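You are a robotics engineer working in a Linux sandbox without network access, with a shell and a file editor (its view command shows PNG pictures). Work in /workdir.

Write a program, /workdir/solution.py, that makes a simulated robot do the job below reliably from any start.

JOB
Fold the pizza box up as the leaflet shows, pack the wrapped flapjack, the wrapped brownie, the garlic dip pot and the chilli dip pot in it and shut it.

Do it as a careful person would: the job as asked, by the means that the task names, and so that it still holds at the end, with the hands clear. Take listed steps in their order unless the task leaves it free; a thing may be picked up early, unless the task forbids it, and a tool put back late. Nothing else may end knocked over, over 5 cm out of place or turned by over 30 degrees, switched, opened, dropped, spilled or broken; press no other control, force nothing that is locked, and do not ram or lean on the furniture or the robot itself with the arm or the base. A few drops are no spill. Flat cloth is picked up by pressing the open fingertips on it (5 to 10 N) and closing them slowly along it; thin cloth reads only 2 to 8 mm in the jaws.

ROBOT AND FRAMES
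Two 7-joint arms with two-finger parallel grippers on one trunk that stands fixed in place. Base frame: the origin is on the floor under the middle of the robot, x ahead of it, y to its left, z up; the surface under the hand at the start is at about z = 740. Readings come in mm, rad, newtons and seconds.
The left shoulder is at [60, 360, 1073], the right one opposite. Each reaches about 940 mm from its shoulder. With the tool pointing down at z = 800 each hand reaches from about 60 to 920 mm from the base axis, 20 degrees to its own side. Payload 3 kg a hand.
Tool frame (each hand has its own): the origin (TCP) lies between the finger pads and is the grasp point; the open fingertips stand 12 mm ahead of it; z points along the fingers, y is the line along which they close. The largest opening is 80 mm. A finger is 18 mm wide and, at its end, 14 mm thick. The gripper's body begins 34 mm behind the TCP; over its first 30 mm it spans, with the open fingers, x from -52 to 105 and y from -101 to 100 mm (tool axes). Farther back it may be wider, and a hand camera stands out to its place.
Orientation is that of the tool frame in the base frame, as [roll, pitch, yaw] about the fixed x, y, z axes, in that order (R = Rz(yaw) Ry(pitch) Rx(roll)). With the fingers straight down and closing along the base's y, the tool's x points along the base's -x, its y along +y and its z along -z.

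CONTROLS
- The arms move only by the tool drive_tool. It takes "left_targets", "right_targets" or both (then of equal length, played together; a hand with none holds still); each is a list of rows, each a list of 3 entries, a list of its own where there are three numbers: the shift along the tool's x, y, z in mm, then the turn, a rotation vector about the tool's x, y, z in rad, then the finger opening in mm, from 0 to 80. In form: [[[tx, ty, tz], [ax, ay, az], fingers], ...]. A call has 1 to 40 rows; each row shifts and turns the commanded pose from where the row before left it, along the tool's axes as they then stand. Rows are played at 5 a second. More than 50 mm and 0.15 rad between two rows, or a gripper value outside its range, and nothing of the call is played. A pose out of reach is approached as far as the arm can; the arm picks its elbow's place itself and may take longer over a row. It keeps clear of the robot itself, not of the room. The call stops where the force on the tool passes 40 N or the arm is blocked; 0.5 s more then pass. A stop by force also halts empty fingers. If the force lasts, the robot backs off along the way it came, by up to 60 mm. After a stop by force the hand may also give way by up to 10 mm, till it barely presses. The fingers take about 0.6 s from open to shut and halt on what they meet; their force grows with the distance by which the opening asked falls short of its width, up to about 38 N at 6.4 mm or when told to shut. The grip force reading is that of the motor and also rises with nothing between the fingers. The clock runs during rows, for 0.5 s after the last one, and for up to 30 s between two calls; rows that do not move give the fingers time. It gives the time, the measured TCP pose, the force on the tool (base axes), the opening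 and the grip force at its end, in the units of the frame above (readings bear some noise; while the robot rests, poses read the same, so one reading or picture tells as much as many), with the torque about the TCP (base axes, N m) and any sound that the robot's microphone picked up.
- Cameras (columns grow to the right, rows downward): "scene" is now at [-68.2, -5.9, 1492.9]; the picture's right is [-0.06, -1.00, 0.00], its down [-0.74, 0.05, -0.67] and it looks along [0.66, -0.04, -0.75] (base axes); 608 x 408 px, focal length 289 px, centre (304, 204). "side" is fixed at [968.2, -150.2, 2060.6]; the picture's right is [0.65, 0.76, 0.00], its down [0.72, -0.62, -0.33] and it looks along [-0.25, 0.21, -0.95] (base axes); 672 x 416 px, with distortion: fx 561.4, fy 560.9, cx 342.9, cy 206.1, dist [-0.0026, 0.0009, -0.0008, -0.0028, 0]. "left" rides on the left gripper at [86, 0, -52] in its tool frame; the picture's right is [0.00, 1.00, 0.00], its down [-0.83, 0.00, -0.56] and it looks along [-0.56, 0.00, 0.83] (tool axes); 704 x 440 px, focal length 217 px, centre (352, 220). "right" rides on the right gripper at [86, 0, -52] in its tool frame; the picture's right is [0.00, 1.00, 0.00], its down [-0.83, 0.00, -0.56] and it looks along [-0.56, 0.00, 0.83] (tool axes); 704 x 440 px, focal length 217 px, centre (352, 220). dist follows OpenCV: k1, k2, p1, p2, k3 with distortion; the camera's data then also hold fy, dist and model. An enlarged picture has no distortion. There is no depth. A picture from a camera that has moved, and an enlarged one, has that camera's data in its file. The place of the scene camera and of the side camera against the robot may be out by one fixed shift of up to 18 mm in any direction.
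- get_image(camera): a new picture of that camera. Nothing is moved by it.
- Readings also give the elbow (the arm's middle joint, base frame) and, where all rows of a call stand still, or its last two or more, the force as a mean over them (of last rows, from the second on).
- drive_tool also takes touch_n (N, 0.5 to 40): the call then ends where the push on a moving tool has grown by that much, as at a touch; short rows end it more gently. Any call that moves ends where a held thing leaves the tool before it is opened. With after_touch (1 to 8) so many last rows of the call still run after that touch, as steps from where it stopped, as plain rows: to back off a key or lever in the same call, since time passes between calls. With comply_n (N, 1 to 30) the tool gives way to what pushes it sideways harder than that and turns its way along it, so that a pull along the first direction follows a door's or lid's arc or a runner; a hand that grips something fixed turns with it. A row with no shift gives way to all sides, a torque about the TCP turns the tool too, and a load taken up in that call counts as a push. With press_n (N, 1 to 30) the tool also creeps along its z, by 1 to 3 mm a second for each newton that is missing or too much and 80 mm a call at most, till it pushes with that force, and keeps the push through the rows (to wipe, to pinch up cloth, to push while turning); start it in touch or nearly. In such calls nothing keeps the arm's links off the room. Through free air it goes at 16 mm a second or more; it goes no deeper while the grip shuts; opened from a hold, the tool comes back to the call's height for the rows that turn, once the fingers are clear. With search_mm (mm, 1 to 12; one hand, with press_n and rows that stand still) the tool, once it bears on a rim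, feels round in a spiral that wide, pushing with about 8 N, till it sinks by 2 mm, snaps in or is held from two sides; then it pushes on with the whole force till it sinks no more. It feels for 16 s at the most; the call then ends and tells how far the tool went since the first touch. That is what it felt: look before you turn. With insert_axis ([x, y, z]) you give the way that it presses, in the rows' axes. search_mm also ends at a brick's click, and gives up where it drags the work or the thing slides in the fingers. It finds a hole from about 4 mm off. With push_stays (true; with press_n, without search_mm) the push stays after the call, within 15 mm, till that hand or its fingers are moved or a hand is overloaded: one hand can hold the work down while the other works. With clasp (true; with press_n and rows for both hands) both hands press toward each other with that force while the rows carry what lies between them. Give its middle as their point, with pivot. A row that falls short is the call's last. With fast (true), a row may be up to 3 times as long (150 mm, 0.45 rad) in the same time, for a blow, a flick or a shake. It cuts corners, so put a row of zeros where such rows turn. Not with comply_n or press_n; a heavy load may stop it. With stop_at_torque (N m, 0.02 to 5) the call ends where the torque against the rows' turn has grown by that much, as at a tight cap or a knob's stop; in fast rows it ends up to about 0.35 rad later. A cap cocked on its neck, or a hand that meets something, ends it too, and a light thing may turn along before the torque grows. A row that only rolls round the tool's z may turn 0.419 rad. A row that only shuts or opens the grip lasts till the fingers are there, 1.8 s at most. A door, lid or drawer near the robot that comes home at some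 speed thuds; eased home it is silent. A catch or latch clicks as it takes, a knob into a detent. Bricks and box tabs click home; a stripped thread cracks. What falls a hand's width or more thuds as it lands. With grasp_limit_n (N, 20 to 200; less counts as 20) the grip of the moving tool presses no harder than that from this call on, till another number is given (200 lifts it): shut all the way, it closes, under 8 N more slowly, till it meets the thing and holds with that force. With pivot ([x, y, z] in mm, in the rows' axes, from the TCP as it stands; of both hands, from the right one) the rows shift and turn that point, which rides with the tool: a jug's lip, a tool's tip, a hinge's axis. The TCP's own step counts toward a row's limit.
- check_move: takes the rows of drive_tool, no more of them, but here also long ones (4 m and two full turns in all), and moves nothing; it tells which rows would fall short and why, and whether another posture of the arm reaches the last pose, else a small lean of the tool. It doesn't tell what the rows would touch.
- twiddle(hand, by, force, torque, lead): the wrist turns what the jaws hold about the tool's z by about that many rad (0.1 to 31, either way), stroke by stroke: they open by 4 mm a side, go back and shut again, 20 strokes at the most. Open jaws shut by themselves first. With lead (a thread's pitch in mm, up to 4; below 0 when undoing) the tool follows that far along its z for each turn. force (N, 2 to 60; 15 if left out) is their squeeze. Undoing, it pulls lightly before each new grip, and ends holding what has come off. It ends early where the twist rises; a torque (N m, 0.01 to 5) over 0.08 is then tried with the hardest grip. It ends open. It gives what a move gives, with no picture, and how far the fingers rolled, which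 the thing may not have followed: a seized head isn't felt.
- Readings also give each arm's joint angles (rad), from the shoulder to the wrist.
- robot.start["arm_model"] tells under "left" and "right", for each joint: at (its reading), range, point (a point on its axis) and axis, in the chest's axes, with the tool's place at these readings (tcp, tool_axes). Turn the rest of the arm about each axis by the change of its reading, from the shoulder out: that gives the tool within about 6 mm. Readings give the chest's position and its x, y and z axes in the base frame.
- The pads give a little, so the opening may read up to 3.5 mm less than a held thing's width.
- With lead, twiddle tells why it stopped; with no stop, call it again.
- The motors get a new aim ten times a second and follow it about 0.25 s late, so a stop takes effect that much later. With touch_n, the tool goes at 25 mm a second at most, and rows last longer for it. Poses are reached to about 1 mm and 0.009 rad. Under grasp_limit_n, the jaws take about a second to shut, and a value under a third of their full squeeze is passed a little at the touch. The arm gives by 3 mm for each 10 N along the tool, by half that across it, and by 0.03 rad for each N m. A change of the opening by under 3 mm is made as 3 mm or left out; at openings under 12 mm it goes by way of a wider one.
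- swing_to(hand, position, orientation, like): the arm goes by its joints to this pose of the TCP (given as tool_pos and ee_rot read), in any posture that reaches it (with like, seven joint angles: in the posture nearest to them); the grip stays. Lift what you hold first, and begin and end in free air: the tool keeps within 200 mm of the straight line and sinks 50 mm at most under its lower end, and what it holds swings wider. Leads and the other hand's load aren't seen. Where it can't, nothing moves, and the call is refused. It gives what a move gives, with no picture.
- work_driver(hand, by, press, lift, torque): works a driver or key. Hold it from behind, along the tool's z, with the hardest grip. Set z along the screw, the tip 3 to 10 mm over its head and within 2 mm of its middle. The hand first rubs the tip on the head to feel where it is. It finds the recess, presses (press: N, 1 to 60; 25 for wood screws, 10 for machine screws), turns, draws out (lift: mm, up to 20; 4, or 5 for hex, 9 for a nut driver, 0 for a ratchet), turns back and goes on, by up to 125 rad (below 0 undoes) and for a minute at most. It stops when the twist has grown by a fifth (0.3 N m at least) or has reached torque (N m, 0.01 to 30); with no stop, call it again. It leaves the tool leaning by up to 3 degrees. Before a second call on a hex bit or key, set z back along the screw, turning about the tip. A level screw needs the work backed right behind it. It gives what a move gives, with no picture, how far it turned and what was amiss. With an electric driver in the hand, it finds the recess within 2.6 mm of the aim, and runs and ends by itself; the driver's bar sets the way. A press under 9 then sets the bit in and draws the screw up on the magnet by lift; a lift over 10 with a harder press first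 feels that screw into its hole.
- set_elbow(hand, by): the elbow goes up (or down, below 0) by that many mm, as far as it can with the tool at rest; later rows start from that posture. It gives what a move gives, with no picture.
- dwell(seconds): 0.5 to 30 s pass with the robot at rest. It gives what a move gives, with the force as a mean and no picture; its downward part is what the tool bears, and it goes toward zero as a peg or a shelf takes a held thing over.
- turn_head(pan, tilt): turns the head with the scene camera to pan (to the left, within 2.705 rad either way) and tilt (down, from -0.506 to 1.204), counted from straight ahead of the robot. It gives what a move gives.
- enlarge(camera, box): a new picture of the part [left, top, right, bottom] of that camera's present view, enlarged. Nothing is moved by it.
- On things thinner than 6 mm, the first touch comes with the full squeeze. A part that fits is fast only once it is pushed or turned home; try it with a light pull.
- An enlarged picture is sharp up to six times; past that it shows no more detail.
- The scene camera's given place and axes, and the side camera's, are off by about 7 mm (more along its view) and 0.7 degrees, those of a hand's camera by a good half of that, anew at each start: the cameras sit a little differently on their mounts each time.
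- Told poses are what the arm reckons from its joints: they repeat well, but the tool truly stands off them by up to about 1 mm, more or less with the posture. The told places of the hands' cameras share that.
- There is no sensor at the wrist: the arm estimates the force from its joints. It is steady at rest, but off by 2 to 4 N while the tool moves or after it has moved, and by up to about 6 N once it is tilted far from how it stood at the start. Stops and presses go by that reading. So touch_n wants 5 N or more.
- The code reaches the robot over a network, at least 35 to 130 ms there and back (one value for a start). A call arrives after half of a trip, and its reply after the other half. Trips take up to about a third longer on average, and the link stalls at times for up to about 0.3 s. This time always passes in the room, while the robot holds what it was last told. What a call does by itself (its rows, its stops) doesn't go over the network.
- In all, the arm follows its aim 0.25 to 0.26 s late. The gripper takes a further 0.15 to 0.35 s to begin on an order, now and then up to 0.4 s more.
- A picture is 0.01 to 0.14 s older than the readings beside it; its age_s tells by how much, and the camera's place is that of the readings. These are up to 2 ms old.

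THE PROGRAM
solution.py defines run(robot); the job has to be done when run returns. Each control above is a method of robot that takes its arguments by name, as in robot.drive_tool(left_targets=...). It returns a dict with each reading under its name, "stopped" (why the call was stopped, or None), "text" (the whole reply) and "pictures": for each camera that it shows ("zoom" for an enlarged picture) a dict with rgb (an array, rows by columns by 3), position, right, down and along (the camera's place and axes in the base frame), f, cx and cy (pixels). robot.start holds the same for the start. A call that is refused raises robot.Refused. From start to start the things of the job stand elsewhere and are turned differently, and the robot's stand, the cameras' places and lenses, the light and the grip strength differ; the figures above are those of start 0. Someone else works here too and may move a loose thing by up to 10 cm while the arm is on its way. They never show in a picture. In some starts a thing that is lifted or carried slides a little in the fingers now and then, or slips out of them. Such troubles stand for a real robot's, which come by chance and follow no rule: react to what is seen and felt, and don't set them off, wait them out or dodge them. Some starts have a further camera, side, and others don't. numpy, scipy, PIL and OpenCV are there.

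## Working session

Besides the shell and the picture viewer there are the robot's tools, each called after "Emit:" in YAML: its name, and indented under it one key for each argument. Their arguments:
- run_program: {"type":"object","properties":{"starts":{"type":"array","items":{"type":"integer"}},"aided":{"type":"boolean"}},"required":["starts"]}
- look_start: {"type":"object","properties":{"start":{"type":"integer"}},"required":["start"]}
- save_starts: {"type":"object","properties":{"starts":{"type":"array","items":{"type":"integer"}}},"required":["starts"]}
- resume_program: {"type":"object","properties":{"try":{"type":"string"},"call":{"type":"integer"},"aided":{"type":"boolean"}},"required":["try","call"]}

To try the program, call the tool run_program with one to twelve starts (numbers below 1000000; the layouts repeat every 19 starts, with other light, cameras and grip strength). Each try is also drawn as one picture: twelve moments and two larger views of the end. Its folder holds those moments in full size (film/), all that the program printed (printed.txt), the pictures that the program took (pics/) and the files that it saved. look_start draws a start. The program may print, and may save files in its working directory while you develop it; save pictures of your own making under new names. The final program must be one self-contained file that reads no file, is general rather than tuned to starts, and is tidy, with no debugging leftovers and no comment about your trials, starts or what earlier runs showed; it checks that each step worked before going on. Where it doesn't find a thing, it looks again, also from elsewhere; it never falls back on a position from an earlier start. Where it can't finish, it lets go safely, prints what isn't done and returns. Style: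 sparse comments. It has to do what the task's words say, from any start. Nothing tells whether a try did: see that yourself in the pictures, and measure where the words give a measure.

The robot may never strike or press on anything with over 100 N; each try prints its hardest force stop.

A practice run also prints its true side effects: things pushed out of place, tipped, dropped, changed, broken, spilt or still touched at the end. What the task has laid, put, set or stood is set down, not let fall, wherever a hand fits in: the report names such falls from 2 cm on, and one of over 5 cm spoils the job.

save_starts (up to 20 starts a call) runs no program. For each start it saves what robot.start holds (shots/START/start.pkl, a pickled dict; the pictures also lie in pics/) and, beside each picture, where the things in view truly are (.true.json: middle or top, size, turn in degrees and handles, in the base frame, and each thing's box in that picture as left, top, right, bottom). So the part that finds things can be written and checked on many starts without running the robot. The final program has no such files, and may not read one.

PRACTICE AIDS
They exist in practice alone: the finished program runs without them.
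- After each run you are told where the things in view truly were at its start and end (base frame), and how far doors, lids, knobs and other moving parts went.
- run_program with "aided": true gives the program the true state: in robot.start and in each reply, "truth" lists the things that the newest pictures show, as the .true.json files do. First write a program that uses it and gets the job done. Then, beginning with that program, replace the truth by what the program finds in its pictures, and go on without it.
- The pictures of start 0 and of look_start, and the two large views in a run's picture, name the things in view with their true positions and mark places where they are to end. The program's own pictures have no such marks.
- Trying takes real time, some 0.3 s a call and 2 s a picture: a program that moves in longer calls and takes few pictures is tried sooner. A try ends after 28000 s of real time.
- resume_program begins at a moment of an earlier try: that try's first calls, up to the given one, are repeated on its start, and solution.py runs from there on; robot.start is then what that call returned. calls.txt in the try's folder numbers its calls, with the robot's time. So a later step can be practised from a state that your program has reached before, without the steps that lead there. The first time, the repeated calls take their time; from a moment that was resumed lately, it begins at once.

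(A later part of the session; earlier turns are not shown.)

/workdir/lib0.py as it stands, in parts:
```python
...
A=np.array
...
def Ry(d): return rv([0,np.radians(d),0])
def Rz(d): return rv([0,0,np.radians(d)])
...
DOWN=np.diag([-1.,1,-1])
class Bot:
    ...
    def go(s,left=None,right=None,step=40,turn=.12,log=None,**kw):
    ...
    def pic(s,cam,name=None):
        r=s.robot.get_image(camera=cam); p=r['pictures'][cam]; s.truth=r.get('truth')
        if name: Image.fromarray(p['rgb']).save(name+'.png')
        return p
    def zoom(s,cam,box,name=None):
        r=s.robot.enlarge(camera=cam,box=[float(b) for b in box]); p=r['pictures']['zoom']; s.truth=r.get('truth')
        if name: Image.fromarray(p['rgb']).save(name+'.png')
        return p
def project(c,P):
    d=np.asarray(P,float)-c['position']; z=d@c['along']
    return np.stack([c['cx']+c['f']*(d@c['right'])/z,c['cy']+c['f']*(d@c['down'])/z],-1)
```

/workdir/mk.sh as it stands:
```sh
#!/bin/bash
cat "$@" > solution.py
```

Emit:
run_program:
  starts: [16]
  aided: true

```text
start 16: the program ran to its end; ended at 22 s after 19 calls; force stops 0; side effects: none; picture: runs/004_start16/film.png
truly, at the start (base frame, mm): pizza box middle [574.0, 161.0, 741.0], turned 8.0 degrees; wrapped flapjack middle [536.0, -187.0, 761.0], turned -5.0 degrees; pizza box inside top [574.0, 162.0, 743.0], turned 8.0 degrees; wrapped brownie middle [543.0, -110.0, 763.0], turned -5.0 degrees; garlic dip pot middle [486.0, -263.0, 765.0], turned -5.0 degrees; chilli dip pot middle [570.0, -271.0, 765.0], turned -5.0 degrees; small flame crown middle [515.0, -410.0, 757.0], turned -90.0 degrees; burner cap middle [595.0, -410.0, 748.0], turned -90.0 degrees; burner head middle [550.0, -520.0,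 765.0], turned -90.0 degrees; drip dish middle [375.0, -485.0, 749.0], turned -90.0 degrees; pizza box left side middle [464.0, 145.0, 741.0], turned to 0.0 degrees (shut 90.0, open 0.0); green board middle [535.0, -188.0, 745.0], turned -5.0 degrees; pizza box left front ear middle [480.0, 29.0, 741.0], turned to 0.0 degrees (shut 90.0, open 0.0); pizza box front wall middle [590.0, 45.0, 741.0], turned to -0.0 degrees (shut 90.0, open 0.0); pizza box wall top middle [593.0, 23.0, 741.0], turned to 0.0 degrees (shut 90.0, open 0.0); pizza box left back ear middle [449.0, 260.0, 741.0], turned to 0.0 degrees (shut 90.0, open 0.0)
truly, at the end (base frame, mm): pizza box middle [574.0, 161.0, 741.0], turned 8.0 degrees; wrapped flapjack middle [536.0, -187.0, 761.0], turned -5.0 degrees; pizza box inside top [574.0, 162.0, 743.0], turned 8.0 degrees; wrapped brownie middle [543.0, -110.0, 763.0], turned -5.0 degrees; garlic dip pot middle [486.0, -263.0, 765.0], turned -5.0 degrees; chilli dip pot middle [570.0, -271.0, 765.0], turned -5.0 degrees; green board middle [535.0, -188.0, 745.0], turned -5.0 degrees; pizza box left side middle [464.0, 145.0, 741.0], turned to 0.0 degrees (shut 90.0, open 0.0); pizza box left front ear middle [480.0, 29.0, 741.0], turned to 0.0 degrees (shut 90.0, open 0.0); pizza box front wall middle [590.0, 45.0, 741.0], turned to -0.0 degrees (shut 90.0, open 0.0); pizza box wall top middle [593.0, 23.0, 741.0], turned to 0.0 degrees (shut 90.0, open 0.0); pizza box inner wall middle [596.0, 1.0, 741.0], turned to 0.0 degrees (shut 90.0, open 0.0); pizza box left back ear middle [449.0, 260.0, 741.0], turned to 0.0 degrees (shut 90.0, open 0.0); pizza box back wall middle [558.0, 276.0, 741.0], turned to 0.0 degrees (shut 90.0, open 0.0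); pizza box right side middle [684.0, 176.0, 741.0], turned to 0.0 degrees (shut 90.0, open 0.0); pizza box right front ear middle [700.0, 59.0, 741.0], turned to 0.0 degrees (shut 90.0, open 0.0)
truly, parts that move: pizza box left side turns from 90 (shut) to 0 (open) degrees: 0 at the start, 0 to 0 on the way, 0 at the end; pizza box left front ear turns from 90 (shut) to 0 (open) degrees: 0 at the start, 0 to 0 on the way, 0 at the end; pizza box front wall turns from 90 (shut) to 0 (open) degrees: -0 at the start, -0 to -0 on the way, -0 at the end; pizza box wall top turns from 90 (shut) to 0 (open) degrees: 0 at the start, 0 to 0 on the way, 0 at the end; pizza box left back ear turns from 90 (shut) to 0 (open) degrees: 0 at the start, 0 to 0 on the way, 0 at the end; pizza box right side turns from 90 (shut) to 0 (open) degrees: 0 at the start, 0 to 0 on the way, 0 at the end; pizza box back wall turns from 90 (shut) to 0 (open) degrees: 0 at the start, 0 to 0 on the way, 0 at the end; pizza box right front ear turns from 90 (shut) to 0 (open) degrees: 0 at the start, 0 to 0 on the way, 0 at the end
[2.4] view l [616.3 161.2 910.5] err[0.1 0.2 0.7] F[ 0.2 -0.3 -3.2] o79.9  
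[5.4] view l [584.4 387.6 909.2] err[ 0.2 -1.2 -0.6] F[-1.3 -0.4 -1.4] o79.9  
[8.1]  l [520.7  98.7 999.7] err[ 0.7 -1.3 -0.3] F[-0.7  0.3 -2.1] o79.9  
[12.9]  r [ 520.6 -158.5  967.6] err[ 0.6  0.3 -0.2] F[-3.2  5.   2.6] o79.9  
g0 (array([ 520.4,   99.2, 1000.2]), array([[-1.,  0., -0.],
       [ 0.,  1., -0.],
       [ 0., -0., -1.]]))
[17.9]  l [519.8 100.  999.9] err[-0.2  0.  -0.1] F[ 1.1 -0.4 -1.3] o79.9  
g1 (array([519.8, 100. , 999.9]), array([[-0.,  1.,  0.],
       [ 1.,  0., -0.],
       [-0.,  0., -1.]]))
[21.2]  l [519.7 100.1 999.7] err[-0.3  0.1 -0.3] F[ 1.  -0.3 -1.3] o0.0  
g2 (array([519.7, 100.1, 999.7]), array([[-0.,  1., -0.],
       [ 1.,  0., -0.],
       [-0., -0., -1.]]))
```

```bash
cd /workdir; d=$(ls -d runs/* | tail -1); ls $d $d/pics; python3 -c "
from PIL import Image
W=Image.new('RGB',(704*2,440*3))
for k in range(3):
    W.paste(Image.open('$d/g%d.png'%k),(0,440*k));W.paste(Image.open('$d/g%dz.png'%k),(704,440*k))
W.save('v/a.png')
"
```

```text
runs/004_start16:
calls.txt
film
film.png
g0.png
g0z.png
g1.png
g1z.png
g2.png
g2z.png
pics
printed.txt
solution.py
top0.png
top1.png

runs/004_start16/pics:
000_left.json
000_left.png
000_right.json
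000_right.png
000_scene.json
000_scene.png
000_side.json
000_side.png
002_left.json
002_left.png
003_zoom.json
003_zoom.png
006_left.json
006_left.png
007_zoom.json
007_zoom.png
011_zoom.json
011_zoom.png
012_right.json
012_right.png
013_zoom.json
013_zoom.png
015_zoom.json
015_zoom.png
017_right.json
017_right.png
018_zoom.json
018_zoom.png
020_zoom.json
020_zoom.png
021_right.json
021_right.png
022_zoom.json
022_zoom.png
```

View /workdir/v/a.png

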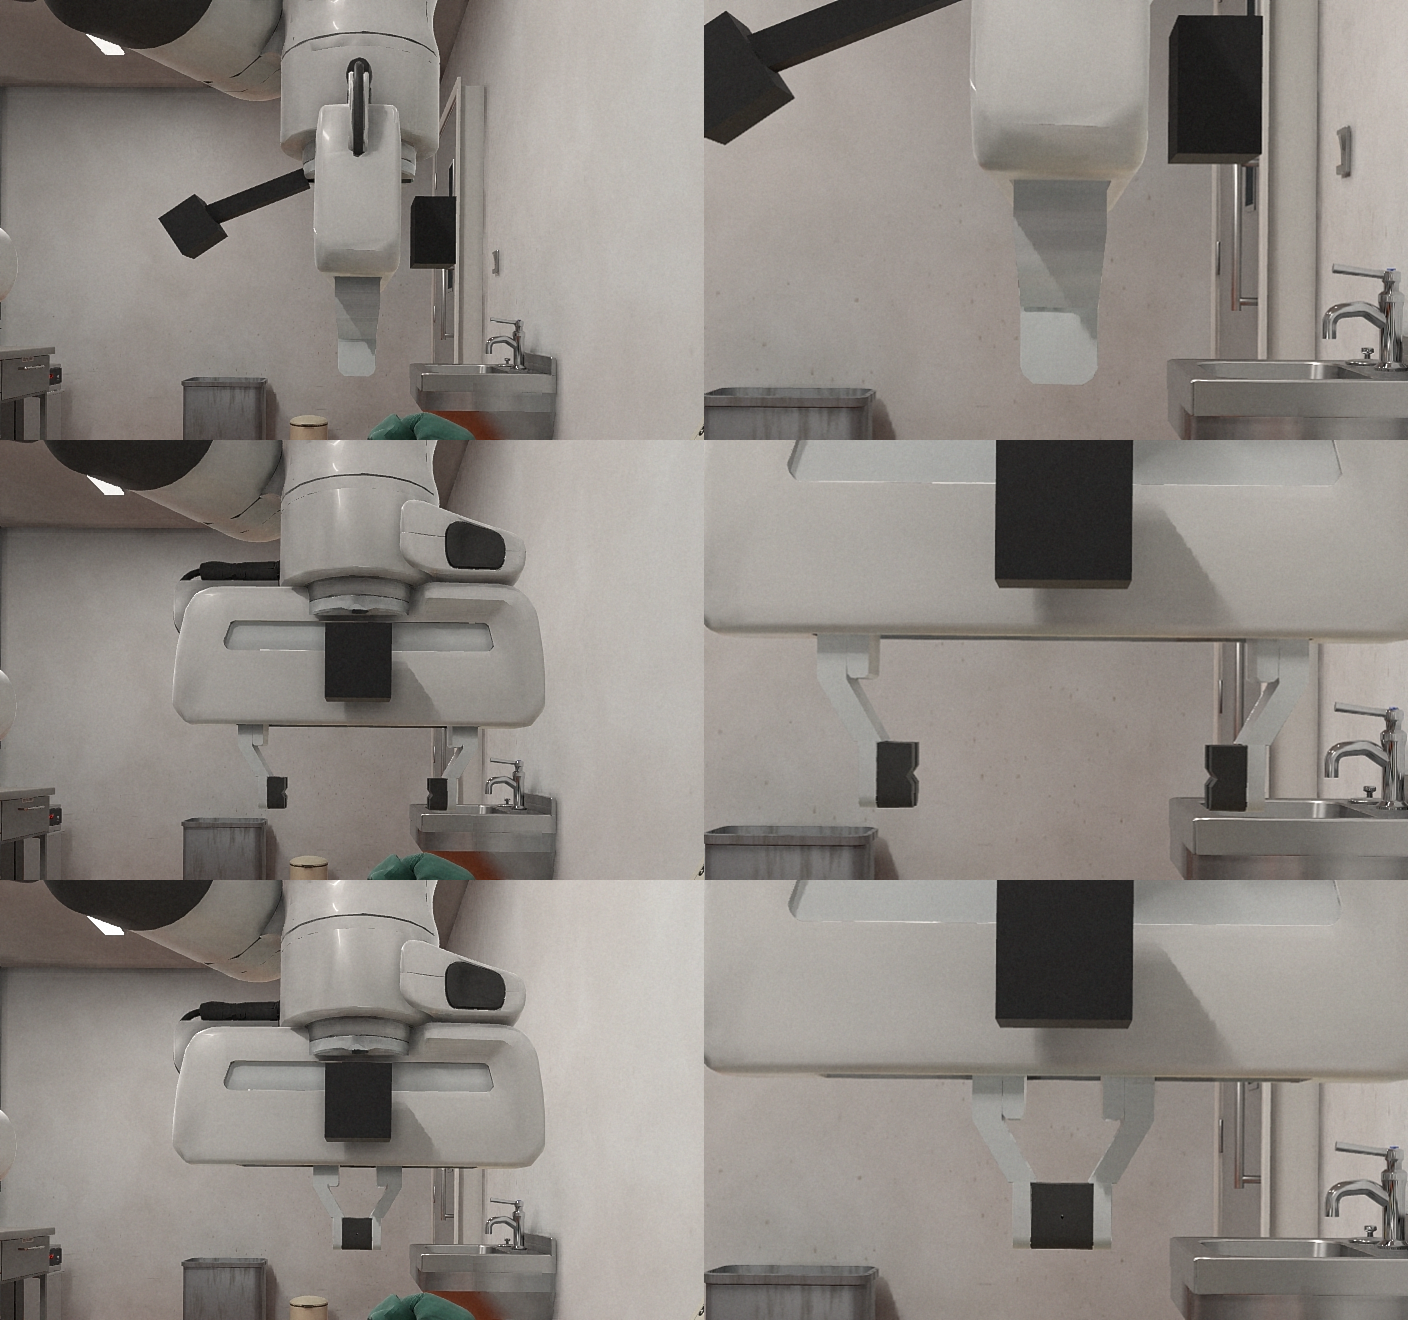

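```bash
cd /workdir; cat > rect.py <<'E'
import json,numpy as np,cv2
from PIL import Image
outs=[]
for n,y0,y1 in (('003',-200,150),('007',100,380)):
    c=json.load(open(f'runs/004_start16/pics/{n}_zoom.json')); im=np.array(Image.open(f'runs/004_start16/pics/{n}_zoom.png'))
    a=np.radians(8);S=3
    ys,xs=np.meshgrid(np.arange(y0*S,y1*S)/S,np.arange(-150*S,150*S)/S)
    P=np.stack([574+xs*np.cos(a)-ys*np.sin(a),161+xs*np.sin(a)+ys*np.cos(a),743+0*xs],-1)-c['position']
    z=P@c['along'];u=c['cx']+c['f']*(P@c['right'])/z;v=c['cy']+c['f']*(P@c['down'])/z
    o=cv2.remap(im,u.astype('f4'),v.astype('f4'),cv2.INTER_CUBIC)
    for y in range(y0,y1,10):
        cv2.line(o,((y-y0)*S,0),((y-y0)*S,12 if y%50 else 25),(255,0,0))
        if y%50==0: cv2.putText(o,str(y),((y-y0)*S,38),0,.5,(255,0,0))
    for x in range(-150,150,10):
        cv2.line(o,(0,(x+150)*S),(12 if x%50 else 25,(x+150)*S),(255,0,0))
    outs.append(o)
Image.fromarray(np.hstack(outs)).save('v/rect.png')
E
python3 rect.py
```

```text
(no output)
```

View /workdir/v/rect.png

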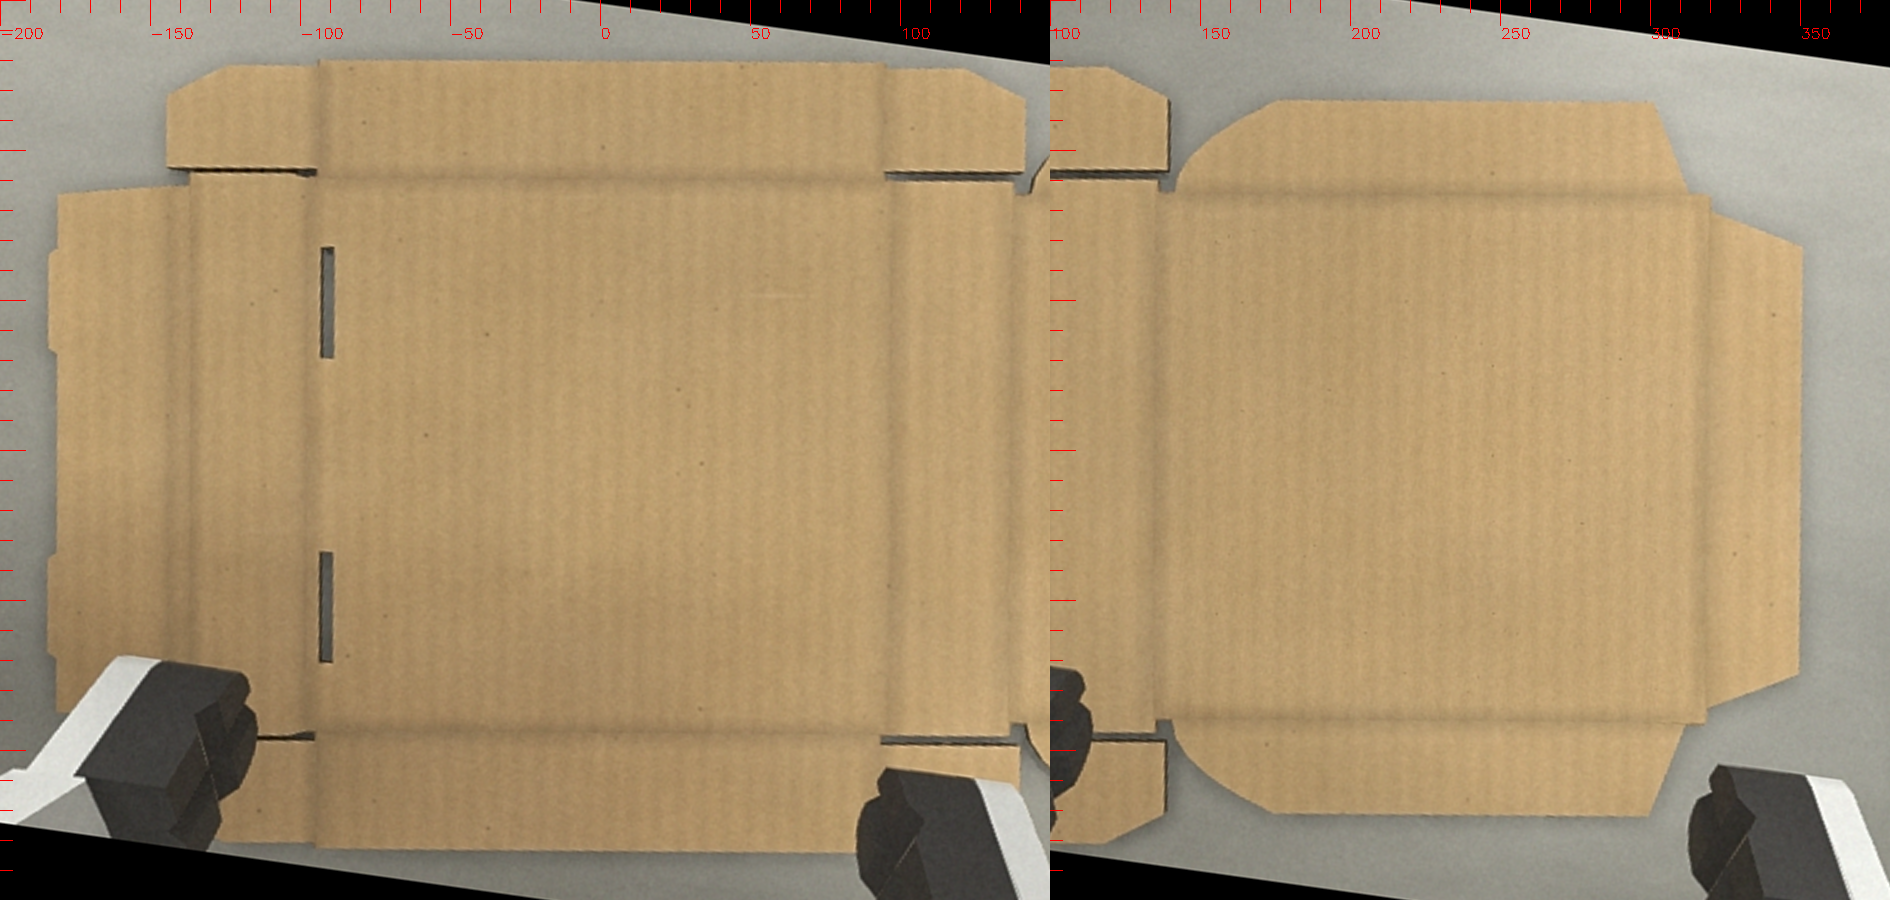

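```bash
cd /workdir
cat > dev.py <<'E'
SH={'left side':'Ls','right side':'Rs','left front ear':'Lfe','right front ear':'Rfe','left back ear':'Lbe','right back ear':'Rbe','front wall':'Fw','wall top':'Top','inner wall':'In','back wall':'Bw','lid':'Lid','left lid wing':'Lw','right lid wing':'Rw','lid flap':'Fl'}
class BB(Bot):
    def __init__(s,robot,c=None,yaw=None):
        Bot.__init__(s,robot)
        if c is None:
            T={t['name']:t for t in robot.start['truth']}; c=T['pizza box']['centre']; yaw=T['pizza box']['yaw']
        s.c=A([c[0],c[1],740.]); s.B=Rz(yaw)
    def loc(s,p): return s.B.T@(p-s.c)
    def W(s,p,R,g=None,at=(0,0,12)):
        R=s.B@R
        return (s.c+s.B@A(p,float)-R@A(at,float),R,g)
    def ang(s,tag=''):
        tr=s.r.get('truth') or []
        o=[f"{SH[t['name'][10:]]}={t['now']}" for t in tr if t['name'][10:] in SH]
        bx=[(t['centre'],t['yaw'],t['tilt']) for t in tr if t['name']=='pizza box']
        print('   ',tag,f"t={s.r['t']}",*o,*bx)
    def view(s,name,cam='side',at=(0,0,20),size=220):
        c=s.robot.start['pictures'].get(cam) if cam in('side','scene') else None
        if c is None: c=s.pic(cam)
        P=s.c+s.B@A(at,float); u,v=project(c,P); w=c['f']*size/((P-c['position'])@c['along'])
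        H,Wd=c['rgb'].shape[:2]
        s.zoom(cam,[max(0,u-w),max(0,v-w*.62),min(Wd,u+w),min(H,v+w*.62)],name); s.r['truth']=s.truth
def T(head,lean=0,toward=None):
    """tool down with its x (camera) at heading head; top leaned by lean toward the heading toward"""
    R=Rz(head+180)@DOWN
    if lean: R=Rz(toward)@Ry(lean)@Rz(-toward)@R
    return R
E
cat > e2.py <<'E'
def run(robot):
    b=BB(robot); W=b.W
    b.view('v0'); b.ang()
    Rh=T(-90,30,-70)
    Rw=T(180)
    b.go(right=[W((40,-60,150),Rh,0)],left=[W((-145,50,150),Rw,0)],log='over')
    b.go(right=[W((40,-60,12),Rh,0,at=(9,0,12))],left=[W((-145,50,10),Rw,0)],log='low')
    b.go(left=[W((-145,50,-5),Rw,0)],touch_n=5,step=2,log='table')
    b.go(left=[(None,)]*3,log='rest')
    b.go(right=[W((40,-60,-8),Rh,0,at=(9,0,12))],touch_n=15,step=2,log='hold')
    b.go(right=[(None,)]*3,log='rest')
    b.view('v1'); b.ang()
    b.go(left=[W((-136,50,1),Rw,0,at=(-9,0,12))],log='by')
    for x in (-132,-131,-130,-129):
        b.go(left=[W((x,50,1),Rw,0,at=(-9,0,12)),(None,),(None,)],log='push %g'%x);b.ang()
    for x,z in ((-128.5,3),(-128,6),(-127,9),(-123,14),(-115,16),(-105,18),(-93,20)):
        b.go(left=[W((x,50,z),Rw,0,at=(-9,0,12)),(None,),(None,)],step=3,log='lift %g'%x);b.ang()
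    b.view('v2'); b.ang()
    for x in (-93,-88,-83,-78):
        b.go(left=[W((x,50,20),Rw,0,at=(-9,0,12)),(None,),(None,)],step=5,log='over %g'%x);b.ang()
        b.go(left=[W((-120,50,20),Rw,0,at=(-9,0,12)),(None,),(None,)],step=5);b.ang('back')
    b.r=robot.dwell(seconds=10);b.ang()
    b.r=robot.dwell(seconds=20);b.ang()
    b.view('v3'); b.ang()
E
./mk.sh lib0.py dev.py e2.py; cat > mont.py <<'E'
import sys,glob,os
from PIL import Image
d=sorted(glob.glob('runs/*'))[-1] if not os.path.isdir(sys.argv[1]) else sys.argv.pop(1)
fs=[f for a in sys.argv[1:] for f in sorted(glob.glob(f'{d}/{a}.png'))]
n=len(fs);c=1 if n==1 else 2 if n<=4 else 3 if n<=9 else 4
w=int(os.environ.get('W',640 if c<3 else 520 if c==3 else 440));h=int(w*.62)
M=Image.new('RGB',(w*c,h*((n+c-1)//c)))
from PIL import ImageDraw
for k,f in enumerate(fs):
    i=Image.open(f).resize((w,h),Image.LANCZOS);ImageDraw.Draw(i).text((4,4),os.path.basename(f)[:-4],fill=(255,255,0));M.paste(i,((k%c)*w,(k//c)*h))
M.save('v/a.png');print(d,n)
E
```

```text
(no output)
```

Emit:
run_program:
  starts: [16]
  aided: true

```text
start 16: the program ran to its end; ended at 81 s after 32 calls; force stops 0; side effects: pizza box is still touched; picture: runs/005_start16/film.png
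truly, at the start (base frame, mm): pizza box middle [574.0, 161.0, 741.0], turned 8.0 degrees; wrapped flapjack middle [536.0, -187.0, 761.0], turned -5.0 degrees; pizza box inside top [574.0, 162.0, 743.0], turned 8.0 degrees; wrapped brownie middle [543.0, -110.0, 763.0], turned -5.0 degrees; garlic dip pot middle [486.0, -263.0, 765.0], turned -5.0 degrees; chilli dip pot middle [570.0, -271.0, 765.0], turned -5.0 degrees; small flame crown middle [515.0, -410.0, 757.0], turned -90.0 degrees; burner cap middle [595.0, -410.0, 748.0], turned -90.0 degrees; burner head middle [550.0, -520.0, 765.0], turned -90.0 degrees; drip dish middle [375.0, -485.0, 749.0], turned -90.0 degrees; pizza box left side middle [464.0, 145.0, 741.0], turned to 0.0 degrees (shut 90.0, open 0.0); green board middle [535.0, -188.0, 745.0], turned -5.0 degrees; pizza box left front ear middle [480.0, 29.0, 741.0], turned to 0.0 degrees (shut 90.0, open 0.0); pizza box front wall middle [590.0, 45.0, 741.0], turned to -0.0 degrees (shut 90.0, open 0.0); pizza box wall top middle [593.0, 23.0, 741.0], turned to 0.0 degrees (shut 90.0, open 0.0); pizza box left back ear middle [449.0, 260.0, 741.0], turned to 0.0 degrees (shut 90.0, open 0.0)
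truly, at the end (base frame, mm): pizza box middle [575.0, 161.0, 741.0], turned 8.0 degrees; wrapped flapjack middle [536.0, -187.0, 761.0], turned -5.0 degrees; pizza box inside top [575.0, 163.0, 743.0], turned 8.0 degrees; wrapped brownie middle [543.0, -110.0, 763.0], turned -5.0 degrees; garlic dip pot middle [486.0, -263.0, 765.0], turned -5.0 degrees; chilli dip pot middle [570.0, -271.0, 765.0], turned -5.0 degrees; pizza box left side middle [465.0, 146.0, 742.0], turned to 0.1 degrees (shut 90.0, open 0.0); pizza box front wall middle [591.0, 46.0, 742.0], turned to 0.0 degrees (shut 90.0, open 0.0); pizza box left back ear middle [450.0, 261.0, 742.0], turned to 0.0 degrees (shut 90.0, open 0.0); pizza box right side middle [686.0, 176.0, 742.0], turned to 0.0 degrees (shut 90.0, open 0.0); pizza box right front ear middle [701.0, 60.0, 742.0], turned to -0.0 degrees (shut 90.0, open 0.0); pizza box wall top middle [594.0, 23.0, 742.0], turned to -0.0 degrees (shut 90.0, open 0.0); pizza box inner wall middle [597.0, 1.0, 742.0], turned to -0.0 degrees (shut 90.0, open 0.0); pizza box back wall middle [560.0, 277.0, 741.0], turned to -0.0 degrees (shut 90.0, open 0.0); pizza box left front ear middle [481.0, 30.0, 742.0], turned to 0.0 degrees (shut 90.0, open 0.0); pizza box left lid wing middle [444.0, 376.0, 742.0], turned to 0.0 degrees (shut 90.0, open 0.0)
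truly, parts that move: pizza box left side turns from 90 (shut) to 0 (open) degrees: 0 at the start, 0 to 0.1 on the way, 0.1 at the end; pizza box left front ear turns from 90 (shut) to 0 (open) degrees: 0 at the start, 0 to 0 on the way, 0 at the end; pizza box front wall turns from 90 (shut) to 0 (open) degrees: -0 at the start, -0 to -0 on the way, 0 at the end; pizza box wall top turns from 90 (shut) to 0 (open) degrees: 0 at the start, 0 to 0 on the way, -0 at the end; pizza box left back ear turns from 90 (shut) to 0 (open) degrees: 0 at the start, 0 to 0 on the way, 0 at the end; pizza box right front ear turns from 90 (shut) to 0 (open) degrees: 0 at the start, 0 to 0 on the way, -0 at the end; pizza box right side turns from 90 (shut) to 0 (open) degrees: 0 at the start, 0 to 0 on the way, 0 at the end; pizza box inner wall turns from 90 (shut) to 0 (open) degrees: 0 at the start, 0 to 0 on the way, -0 at the end
e=0.0 Top=-0.0 In=-0.0 Bw=-0.0 Lfe=0.0 Lw=0.0 ([575.0, 161.0, 741.0], 8.0, 0)
[26.1] lift -115 l [-124.2   49.8   28.4] err[-0.1 -0.3  0.4] F[-0.9 -0.4 -2.2] o0.0  
     t=26.1 Ls=0.1 Lbe=0.0 Fw=0.0 Rs=0.0 Rfe=0.0 Top=-0.0 In=-0.0 Bw=-0.0 Lfe=0.0 Lw=0.0 ([575.0, 161.0, 741.0], 8.0, 0)
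[28.0] lift -105 l [-114.2   49.9   29.7] err[-0.2 -0.1 -0.3] F[-1.6 -0.4 -1.6] o0.0  
     t=28.0 Ls=0.1 Lbe=0.0 Fw=0.0 Rs=0.0 Rfe=0.0 Top=-0.0 In=-0.0 Bw=0.0 Lfe=0.0 Lw=0.0 ([575.0, 161.0, 741.0], 8.0, 0)
[30.1] lift -93 l [-102.    49.8   32. ] err[ 0.1 -0.2  0. ] F[-0.3 -0.1 -1.9] o0.0  
     t=30.1 Ls=0.1 Lbe=0.0 Fw=0.0 Rs=0.0 Rfe=0.0 Top=-0.0 In=-0.0 Bw=-0.0 Lfe=0.0 Lw=0.0 ([575.0, 161.0, 741.0], 8.0, 0)
     t=30.1 Ls=0.1 Lbe=0.0 Fw=0.0 Rs=0.0 Rfe=0.0 Top=-0.0 In=-0.0 Bw=-0.0 Lfe=0.0 Lw=0.0 ([575.0, 161.0, 741.0], 8.0, 0)
[31.6] over -93 l [-102.    49.8   32. ] err[ 0.1 -0.2  0. ] F[-0.3 -0.1 -2. ] o0.0  
     t=31.6 Ls=0.1 Lbe=0.0 Fw=0.0 Rs=0.0 Rfe=0.0 Top=-0.0 In=-0.0 Bw=-0.0 Lfe=0.0 Lw=0.0 ([575.0, 161.0, 741.0], 8.0, 0)
    back t=33.9 Ls=0.1 Fw=0.0 Lbe=0.0 Rs=0.0 Rfe=0.0 Top=-0.0 In=-0.0 Bw=-0.0 Lfe=0.0 Lw=0.0 ([575.0, 161.0, 741.0], 8.0, 0)
[36.3] over -88 l [-96.7  50.4  32.1] err[0.2 0.4 0.1] F[-0.3  0.6 -2.1] o0.0  
     t=36.3 Ls=0.1 Lbe=0.0 Fw=0.0 Rs=0.0 Rfe=0.0 Top=-0.0 In=-0.0 Bw=-0.0 Lfe=0.0 Lw=0.0 ([575.0, 161.0, 741.0], 8.0, 0)
    back t=38.7 Ls=0.1 Fw=0.0 Lbe=0.0 Rs=0.0 Rfe=0.0 Top=-0.0 In=-0.0 Bw=-0.0 Lfe=0.0 Lw=0.0 ([575.0, 161.0, 741.0], 8.0, 0)
[41.4] over -83 l [-92.2  50.   31.8] err[-0.2 -0.  -0.2] F[-0.3  0.7 -2.2] o0.0  
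     t=41.4 Ls=0.1 Fw=0.0 Lbe=0.0 Rs=0.0 Rfe=0.0 Top=-0.0 In=-0.0 Bw=-0.0 Lfe=0.0 Lw=0.0 ([575.0, 161.0, 741.0], 8.0, 0)
    back t=44.0 Ls=0.1 Fw=0.0 Lbe=0.0 Rs=0.0 Rfe=0.0 Top=-0.0 In=-0.0 Bw=-0.0 Lfe=0.0 Lw=0.0 ([575.0, 161.0, 741.0], 8.0, 0)
[46.9] over -78 l [-86.3  49.5  31.9] err[ 0.8 -0.4 -0.1] F[-2.6 -0.9 -1.5] o0.0  
     t=46.9 Ls=0.1 Fw=0.0 Lbe=0.0 Rs=0.0 Rfe=0.0 Top=-0.0 In=-0.0 Bw=-0.0 Lfe=0.0 Lw=0.0 ([575.0, 161.0, 741.0], 8.0, 0)
    back t=49.7 Ls=0.1 Fw=0.0 Lbe=0.0 Rs=0.0 Rfe=0.0 Top=-0.0 In=-0.0 Bw=-0.0 Lfe=0.0 Lw=0.0 ([575.0, 161.0, 741.0], 8.0, 0)
     t=60.3 Ls=0.1 Fw=0.0 Lbe=0.0 Rs=0.0 Rfe=0.0 Top=-0.0 In=-0.0 Bw=-0.0 Lfe=0.0 Lw=0.0 ([575.0, 161.0, 741.0], 8.0, 0)
     t=81.0 Ls=0.1 Fw=0.0 Lbe=0.0 Rs=0.0 Rfe=0.0 Top=-0.0 In=-0.0 Bw=-0.0 Lfe=0.0 Lw=0.0 ([575.0, 161.0, 741.0], 8.0, 0)
     t=81.0 Ls=0.1 Fw=0.0 Lbe=0.0 Rs=0.0 Rfe=0.0 Top=-0.0 In=-0.0 Bw=-0.0 Lfe=0.0 Lw=0.0 ([575.0, 161.0, 741.0], 8.0, 0)
```

```bash
cd /workdir; python3 mont.py 'v*'
```

```text
runs/005_start16 4
```

View /workdir/v/a.png

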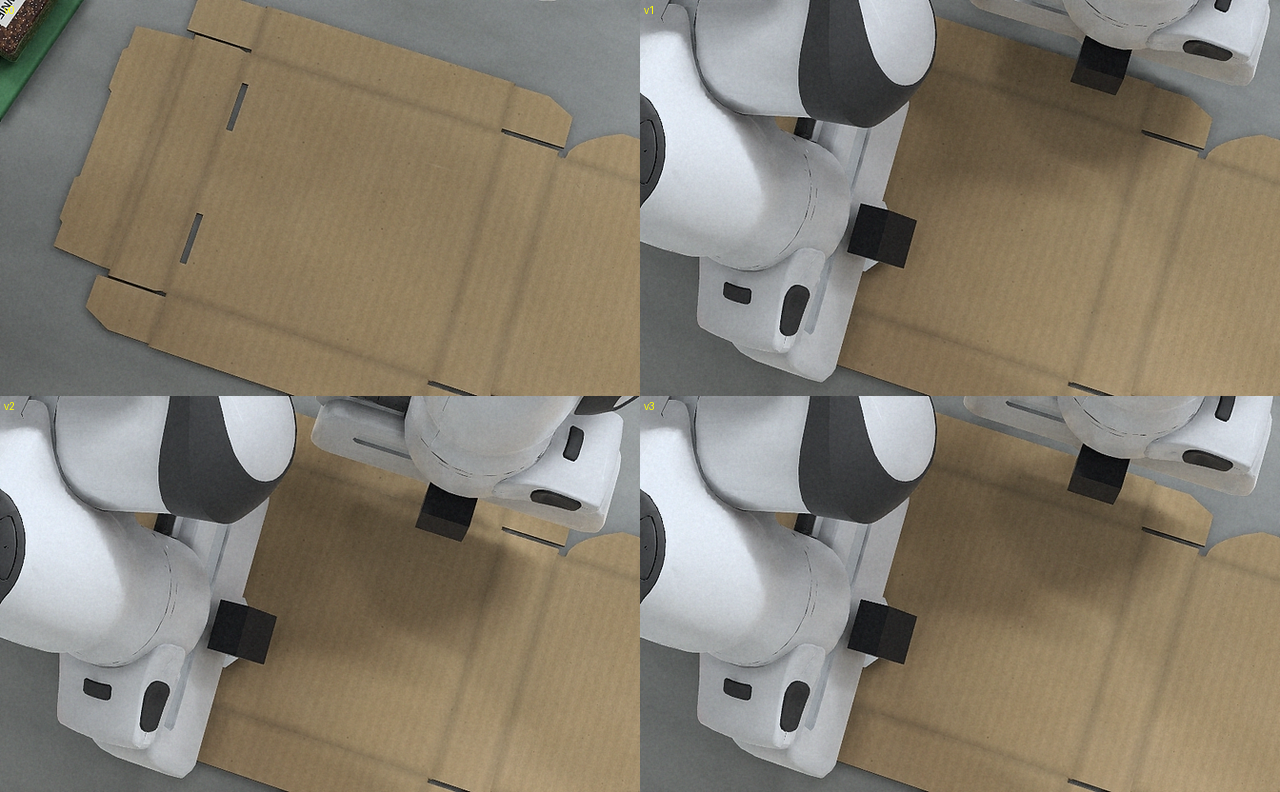

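```bash
cd /workdir; head -32 runs/005_start16/printed.txt | cut -c1-150 | grep -v '^     t'
```

```text
[3.9] over l [-145.4   49.8  162.4] err[-0.4 -0.2  0.4] F[-0.4  0.1 -2.1] o0.0 r [ 41.  -65.4 160.6] err[-1.1  0.   0.2] F[-1.6 -1.8  3.5] o0.0  
[5.5] low l [-145.1   50.    22.5] err[-0.1 -0.   0.5] F[-0.9  0.7 -2.4] o0.0 r [ 42.2 -57.9  26.4] err[-0.2 -0.3 -0.2] F[ 0.8 -0.3  2.6] o0.0  
[7.7] table l [-145.    49.9   12.6] err[ 0.  -0.1  5.6] F[-0.3  1.8 -1.7] o0.0 stopped in row 7 (left hand): the force on the tool changed by as much
[8.9] rest l [-145.1   49.8   12.6] err[-0.1 -0.1  0. ] F[-0.2  1.8 -1.6] o0.0  
[11.4] hold r [ 43.2 -57.3  19.5] err[ 0.7  0.5 12.9] F[ 0.1 -0.6  4.8] o0.0 stopped in row 10 (right hand): the force on the tool changed by as much 
[12.7] rest r [ 43.2 -57.3  19.3] err[ 0.   0.  -0.2] F[ 1.  -0.7  5.6] o0.0  
[13.8] by l [-145.2   49.7   12.7] err[-0.2 -0.3 -0.3] F[-0.2  1.4 -1.4] o0.0  
[15.0] push -132 l [-141.1   50.1   12.8] err[-0.1  0.1 -0.2] F[-0.9  0.8 -2.6] o0.0  
[16.3] push -131 l [-140.1   49.8   12.7] err[-0.1 -0.2 -0.3] F[-1.2  0.8 -3. ] o0.0  
[17.5] push -130 l [-139.3   49.6   12.8] err[-0.2 -0.5 -0.2] F[-0.8  0.8 -2.7] o0.0  
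[18.8] push -129 l [-138.3   50.4   12.9] err[-0.4  0.4 -0.1] F[-0.7  0.3 -2.5] o0.0  
[20.0] lift -128.5 l [-137.6   50.    14.8] err[-0.1  0.  -0.2] F[-1.5  0.1 -3. ] o0.0  
[21.4] lift -128 l [-137.3   50.    17.6] err[-0.3 -0.  -0.4] F[-0.7 -0.1 -2.8] o0.0  
[22.9] lift -127 l [-136.    49.6   20.7] err[ 0.  -0.4 -0.3] F[-0.9  0.1 -2.5] o0.0  
[24.5] lift -123 l [-132.3   50.1   25.4] err[-0.3  0.1 -0.6] F[-0.  -0.  -2.4] o0.0  
[26.1] lift -115 l [-124.2   49.8   28.4] err[-0.1 -0.3  0.4] F[-0.9 -0.4 -2.2] o0.0  
[28.0] lift -105 l [-114.2   49.9   29.7] err[-0.2 -0.1 -0.3] F[-1.6 -0.4 -1.6] o0.0  
[30.1] lift -93 l [-102.    49.8   32. ] err[ 0.1 -0.2  0. ] F[-0.3 -0.1 -1.9] o0.0  
```

```bash
cd /workdir; cat > head.py <<'E'
_LOG=open('log.txt','w')
def print(*a):
    _LOG.write(' '.join(str(x) for x in a)+'\n'); _LOG.flush()
E
cat > L <<'E'
#!/bin/bash
d=$(ls -d runs/* | tail -1); cut -c1-${1:-190} $d/log.txt
E
chmod +x L
python3 - <<'E'
s=open('dev.py').read()
s=s.replace("def ang(s,tag=''):","def ang(s,tag='',only=None):").replace("if t['name'][10:] in SH]","if t['name'][10:] in SH and abs(t['now'])>.15]")
open('dev.py','w').write(s)
E
cat > e2.py <<'E'
def run(robot):
    b=BB(robot); W=b.W
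    b.view('v0'); b.ang()
    Rh=T(-90,30,-70)
    Rw=T(180)
    b.go(right=[W((0,-60,150),Rh,0),W((0,-60,12),Rh,0,at=(9,0,12))],left=[W((-136,50,150),Rw,0,at=(-9,0,12)),W((-136,50,10),Rw,0,at=(-9,0,12))],log='over')
    b.go(right=[W((0,-60,-1),Rh,0,at=(9,0,12)),(None,),(None,)],left=[W((-136,50,1),Rw,0,at=(-9,0,12))],step=3,log='hold')
    for x in (-131,-130,-129):
        b.go(left=[W((x,50,1),Rw,0,at=(-9,0,12)),(None,),(None,)],log='push %g'%x);b.ang()
    for x,z in ((-129,3),(-128.5,6),(-127,9),(-123,14),(-115,16),(-105,18),(-93,20)):
        b.go(left=[W((x,50,z),Rw,0,at=(-9,0,12)),(None,),(None,)],step=3,log='lift %g'%x);b.ang()
    for x in (-93,-88,-83,-78):
        b.go(left=[W((x,50,20),Rw,0,at=(-9,0,12)),(None,),(None,)],step=5,log='over %g'%x);b.ang()
        b.go(left=[W((-120,50,20),Rw,0,at=(-9,0,12)),(None,),(None,)],step=8);b.ang('back')
    b.r=robot.dwell(seconds=10);b.ang()
    b.view('v3'); b.ang()
E
./mk.sh head.py lib0.py dev.py e2.py
```

```text
(no output)
```

Emit:
run_program:
  starts: [16]
  aided: true

```text
start 16: the program ran to its end; ended at 50 s after 23 calls; force stops 0; side effects: pizza box is still touched; picture: runs/006_start16/film.png
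truly, at the start (base frame, mm): pizza box middle [574.0, 161.0, 741.0], turned 8.0 degrees; wrapped flapjack middle [536.0, -187.0, 761.0], turned -5.0 degrees; pizza box inside top [574.0, 162.0, 743.0], turned 8.0 degrees; wrapped brownie middle [543.0, -110.0, 763.0], turned -5.0 degrees; garlic dip pot middle [486.0, -263.0, 765.0], turned -5.0 degrees; chilli dip pot middle [570.0, -271.0, 765.0], turned -5.0 degrees; small flame crown middle [515.0, -410.0, 757.0], turned -90.0 degrees; burner cap middle [595.0, -410.0, 748.0], turned -90.0 degrees; burner head middle [550.0, -520.0, 765.0], turned -90.0 degrees; drip dish middle [375.0, -485.0, 749.0], turned -90.0 degrees; pizza box left side middle [464.0, 145.0, 741.0], turned to 0.0 degrees (shut 90.0, open 0.0); green board middle [535.0, -188.0, 745.0], turned -5.0 degrees; pizza box left front ear middle [480.0, 29.0, 741.0], turned to 0.0 degrees (shut 90.0, open 0.0); pizza box front wall middle [590.0, 45.0, 741.0], turned to -0.0 degrees (shut 90.0, open 0.0); pizza box wall top middle [593.0, 23.0, 741.0], turned to 0.0 degrees (shut 90.0, open 0.0); pizza box left back ear middle [449.0, 260.0, 741.0], turned to 0.0 degrees (shut 90.0, open 0.0)
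truly, at the end (base frame, mm): pizza box middle [575.0, 161.0, 741.0], turned 8.0 degrees; wrapped flapjack middle [536.0, -187.0, 761.0], turned -5.0 degrees; pizza box inside top [575.0, 163.0, 743.0], turned 8.0 degrees; wrapped brownie middle [543.0, -110.0, 763.0], turned -5.0 degrees; garlic dip pot middle [486.0, -263.0, 765.0], turned -5.0 degrees; chilli dip pot middle [570.0, -271.0, 765.0], turned -5.0 degrees; pizza box front wall middle [591.0, 46.0, 742.0], turned to 0.0 degrees (shut 90.0, open 0.0); pizza box left side middle [465.0, 146.0, 742.0], turned to 0.0 degrees (shut 90.0, open 0.0); pizza box left back ear middle [450.0, 261.0, 742.0], turned to 0.0 degrees (shut 90.0, open 0.0); pizza box wall top middle [594.0, 23.0, 742.0], turned to -0.0 degrees (shut 90.0, open 0.0); pizza box inner wall middle [597.0, 1.0, 742.0], turned to -0.0 degrees (shut 90.0, open 0.0); pizza box right side middle [685.0, 176.0, 742.0], turned to 0.0 degrees (shut 90.0, open 0.0); pizza box right front ear middle [701.0, 60.0, 742.0], turned to 0.0 degrees (shut 90.0, open 0.0); pizza box left front ear middle [481.0, 30.0, 742.0], turned to 0.0 degrees (shut 90.0, open 0.0); pizza box back wall middle [559.0, 276.0, 742.0], turned to 0.0 degrees (shut 90.0, open 0.0); pizza box left lid wing middle [443.0, 375.0, 742.0], turned to 0.0 degrees (shut 90.0, open 0.0)
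truly, parts that move: pizza box left side turns from 90 (shut) to 0 (open) degrees: 0 at the start, 0 to 0 on the way, 0 at the end; pizza box left front ear turns from 90 (shut) to 0 (open) degrees: 0 at the start, 0 to 0 on the way, 0 at the end; pizza box front wall turns from 90 (shut) to 0 (open) degrees: -0 at the start, -0 to -0 on the way, 0 at the end; pizza box wall top turns from 90 (shut) to 0 (open) degrees: 0 at the start, 0 to 0 on the way, -0 at the end; pizza box left back ear turns from 90 (shut) to 0 (open) degrees: 0 at the start, 0 to 0 on the way, 0 at the end; pizza box inner wall turns from 90 (shut) to 0 (open) degrees: 0 at the start, 0 to 0 on the way, -0 at the end; pizza box right side turns from 90 (shut) to 0 (open) degrees: 0 at the start, 0 to 0 on the way, 0 at the end; pizza box right front ear turns from 90 (shut) to 0 (open) degrees: 0 at the start, 0 to 0 on the way, 0 at the end
```

```bash
cd /workdir; ./L
```

```text
     t=0.0 ([574.0, 161.0, 741.0], 8.0, 0)
[4.9] over l [-145.2   50.3   21.7] err[-0.3  0.3 -0.3] F[-1.1 -0.1 -2.5] o0.0 r [  1.6 -57.2  25.7] err[-0.9  0.4 -0.9] F[ 1.8 -0.5  3.4] o0.0  
[6.9] hold l [-145.5   50.4   13.9] err[-0.6  0.4  0.9] F[-0.4 -0.7 -1.8] o0.0 r [  2.2 -57.9  18.1] err[-0.2 -0.2  4.5] F[-1.4 -2.1 14.9] o0.0  
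[8.2] push -131 l [-139.8   49.8   13.5] err[ 0.2 -0.1  0.5] F[-0.8 -0.5 -3.3] o0.0  
     t=8.2 ([575.0, 161.0, 741.0], 8.0, 0)
[9.4] push -130 l [-139.1   49.6   13.6] err[-0.1 -0.4  0.6] F[-0.9 -0.6 -3.7] o0.0  
     t=9.4 ([575.0, 161.0, 741.0], 8.0, 0)
[10.6] push -129 l [-138.    50.5   13.7] err[-0.1  0.5  0.7] F[-1.4 -0.7 -3.1] o0.0  
     t=10.6 ([575.0, 161.0, 741.0], 8.0, 0)
[11.9] lift -129 l [-138.4   50.2   14.8] err[-0.4  0.2 -0.2] F[-0.8 -0.4 -3.4] o0.0  
     t=11.9 ([575.0, 161.0, 741.0], 8.0, 0)
[13.3] lift -128.5 l [-137.8   50.    18. ] err[-0.3 -0.1  0. ] F[-0.5 -0.2 -3.4] o0.0  
     t=13.3 ([575.0, 161.0, 741.0], 8.0, 0)
[14.8] lift -127 l [-135.9   49.6   21.1] err[ 0.1 -0.4  0.1] F[-1.2 -0.5 -2.8] o0.0  
     t=14.8 ([575.0, 161.0, 741.0], 8.0, 0)
[16.4] lift -123 l [-132.1   49.8   26.7] err[-0.  -0.2  0.7] F[-0.6  0.4 -2.6] o0.0  
     t=16.4 ([575.0, 161.0, 741.0], 8.0, 0)
[18.1] lift -115 l [-124.    50.3   28.2] err[-0.   0.3  0.2] F[-0.5  0.2 -1.9] o0.0  
     t=18.1 ([575.0, 161.0, 741.0], 8.0, 0)
[20.0] lift -105 l [-114.6   49.6   30.2] err[-0.6 -0.4  0.2] F[-0.3  0.4 -1.6] o0.0  
     t=20.0 ([575.0, 161.0, 741.0], 8.0, 0)
[22.1] lift -93 l [-102.5   49.7   32.2] err[-0.4 -0.3  0.2] F[-1.1  0.1 -1.5] o0.0  
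     t=22.1 ([575.0, 161.0, 741.0], 8.0, 0)
[23.3] over -93 l [-102.5   49.7   32.2] err[-0.4 -0.3  0.2] F[-1.2  0.1 -1.5] o0.0  
     t=23.3 ([575.0, 161.0, 741.0], 8.0, 0)
    back t=25.1 ([575.0, 161.0, 741.0], 8.0, 0)
[27.6] over -88 l [-96.5  50.2  32.7] err[0.5 0.3 0.7] F[-1.8 -0.1 -1.4] o0.0  
     t=27.6 ([575.0, 161.0, 741.0], 8.0, 0)
    back t=29.4 ([575.0, 161.0, 741.0], 8.0, 0)
[32.0] over -83 l [-92.   50.5  32.2] err[-0.   0.5  0.2] F[-1.4 -0.7 -2. ] o0.0  
     t=32.0 ([575.0, 161.0, 741.0], 8.0, 0)
    back t=34.1 ([575.0, 161.0, 741.0], 8.0, 0)
[36.9] over -78 l [-86.5  49.9  32.6] err[ 0.5 -0.   0.6] F[-1.3  0.6 -2.5] o0.0  
     t=36.9 ([575.0, 161.0, 741.0], 8.0, 0)
    back t=39.2 ([575.0, 161.0, 741.0], 8.0, 0)
     t=49.8 ([575.0, 161.0, 741.0], 8.0, 0)
     t=49.8 ([575.0, 161.0, 741.0], 8.0, 0)
```

```bash
cd /workdir; cat > e2.py <<'E'
def run(robot):
    b=BB(robot,(574,161),8); W=b.W
    Rw=T(180)
    b.go(left=[W((-133,50,1),Rw,0,at=(-9,0,12))])
    for x in (-129,-128,-127,-126):
        b.go(left=[W((x,50,.5),Rw,0,at=(-9,0,12)),(None,),(None,)],log='push %g'%x);b.ang()
    for x,z in ((-126,3),(-126,6),(-125,9),(-122,14),(-115,16),(-105,18),(-93,20)):
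        b.go(left=[W((x,50,z),Rw,0,at=(-9,0,12)),(None,),(None,)],step=3,log='lift %g'%x);b.ang()
    if max(t.get('now',0) for t in b.r['truth'])<20: return
    for x in (-88,-83,-78):
        b.go(left=[W((x,50,20),Rw,0,at=(-9,0,12)),(None,),(None,)],step=5,log='over %g'%x);b.ang()
        b.go(left=[W((-120,50,20),Rw,0,at=(-9,0,12)),(None,),(None,)],step=8);b.ang('back')
    b.r=robot.dwell(seconds=10);b.ang()
    b.view('v3'); b.ang()
E
./mk.sh head.py lib0.py dev.py e2.py; head -5 runs/006_start16/calls.txt
```

```text
1 0.1 s enlarge
2 4.9 s drive_tool
3 6.9 s drive_tool
4 8.2 s drive_tool
5 9.4 s drive_tool
```

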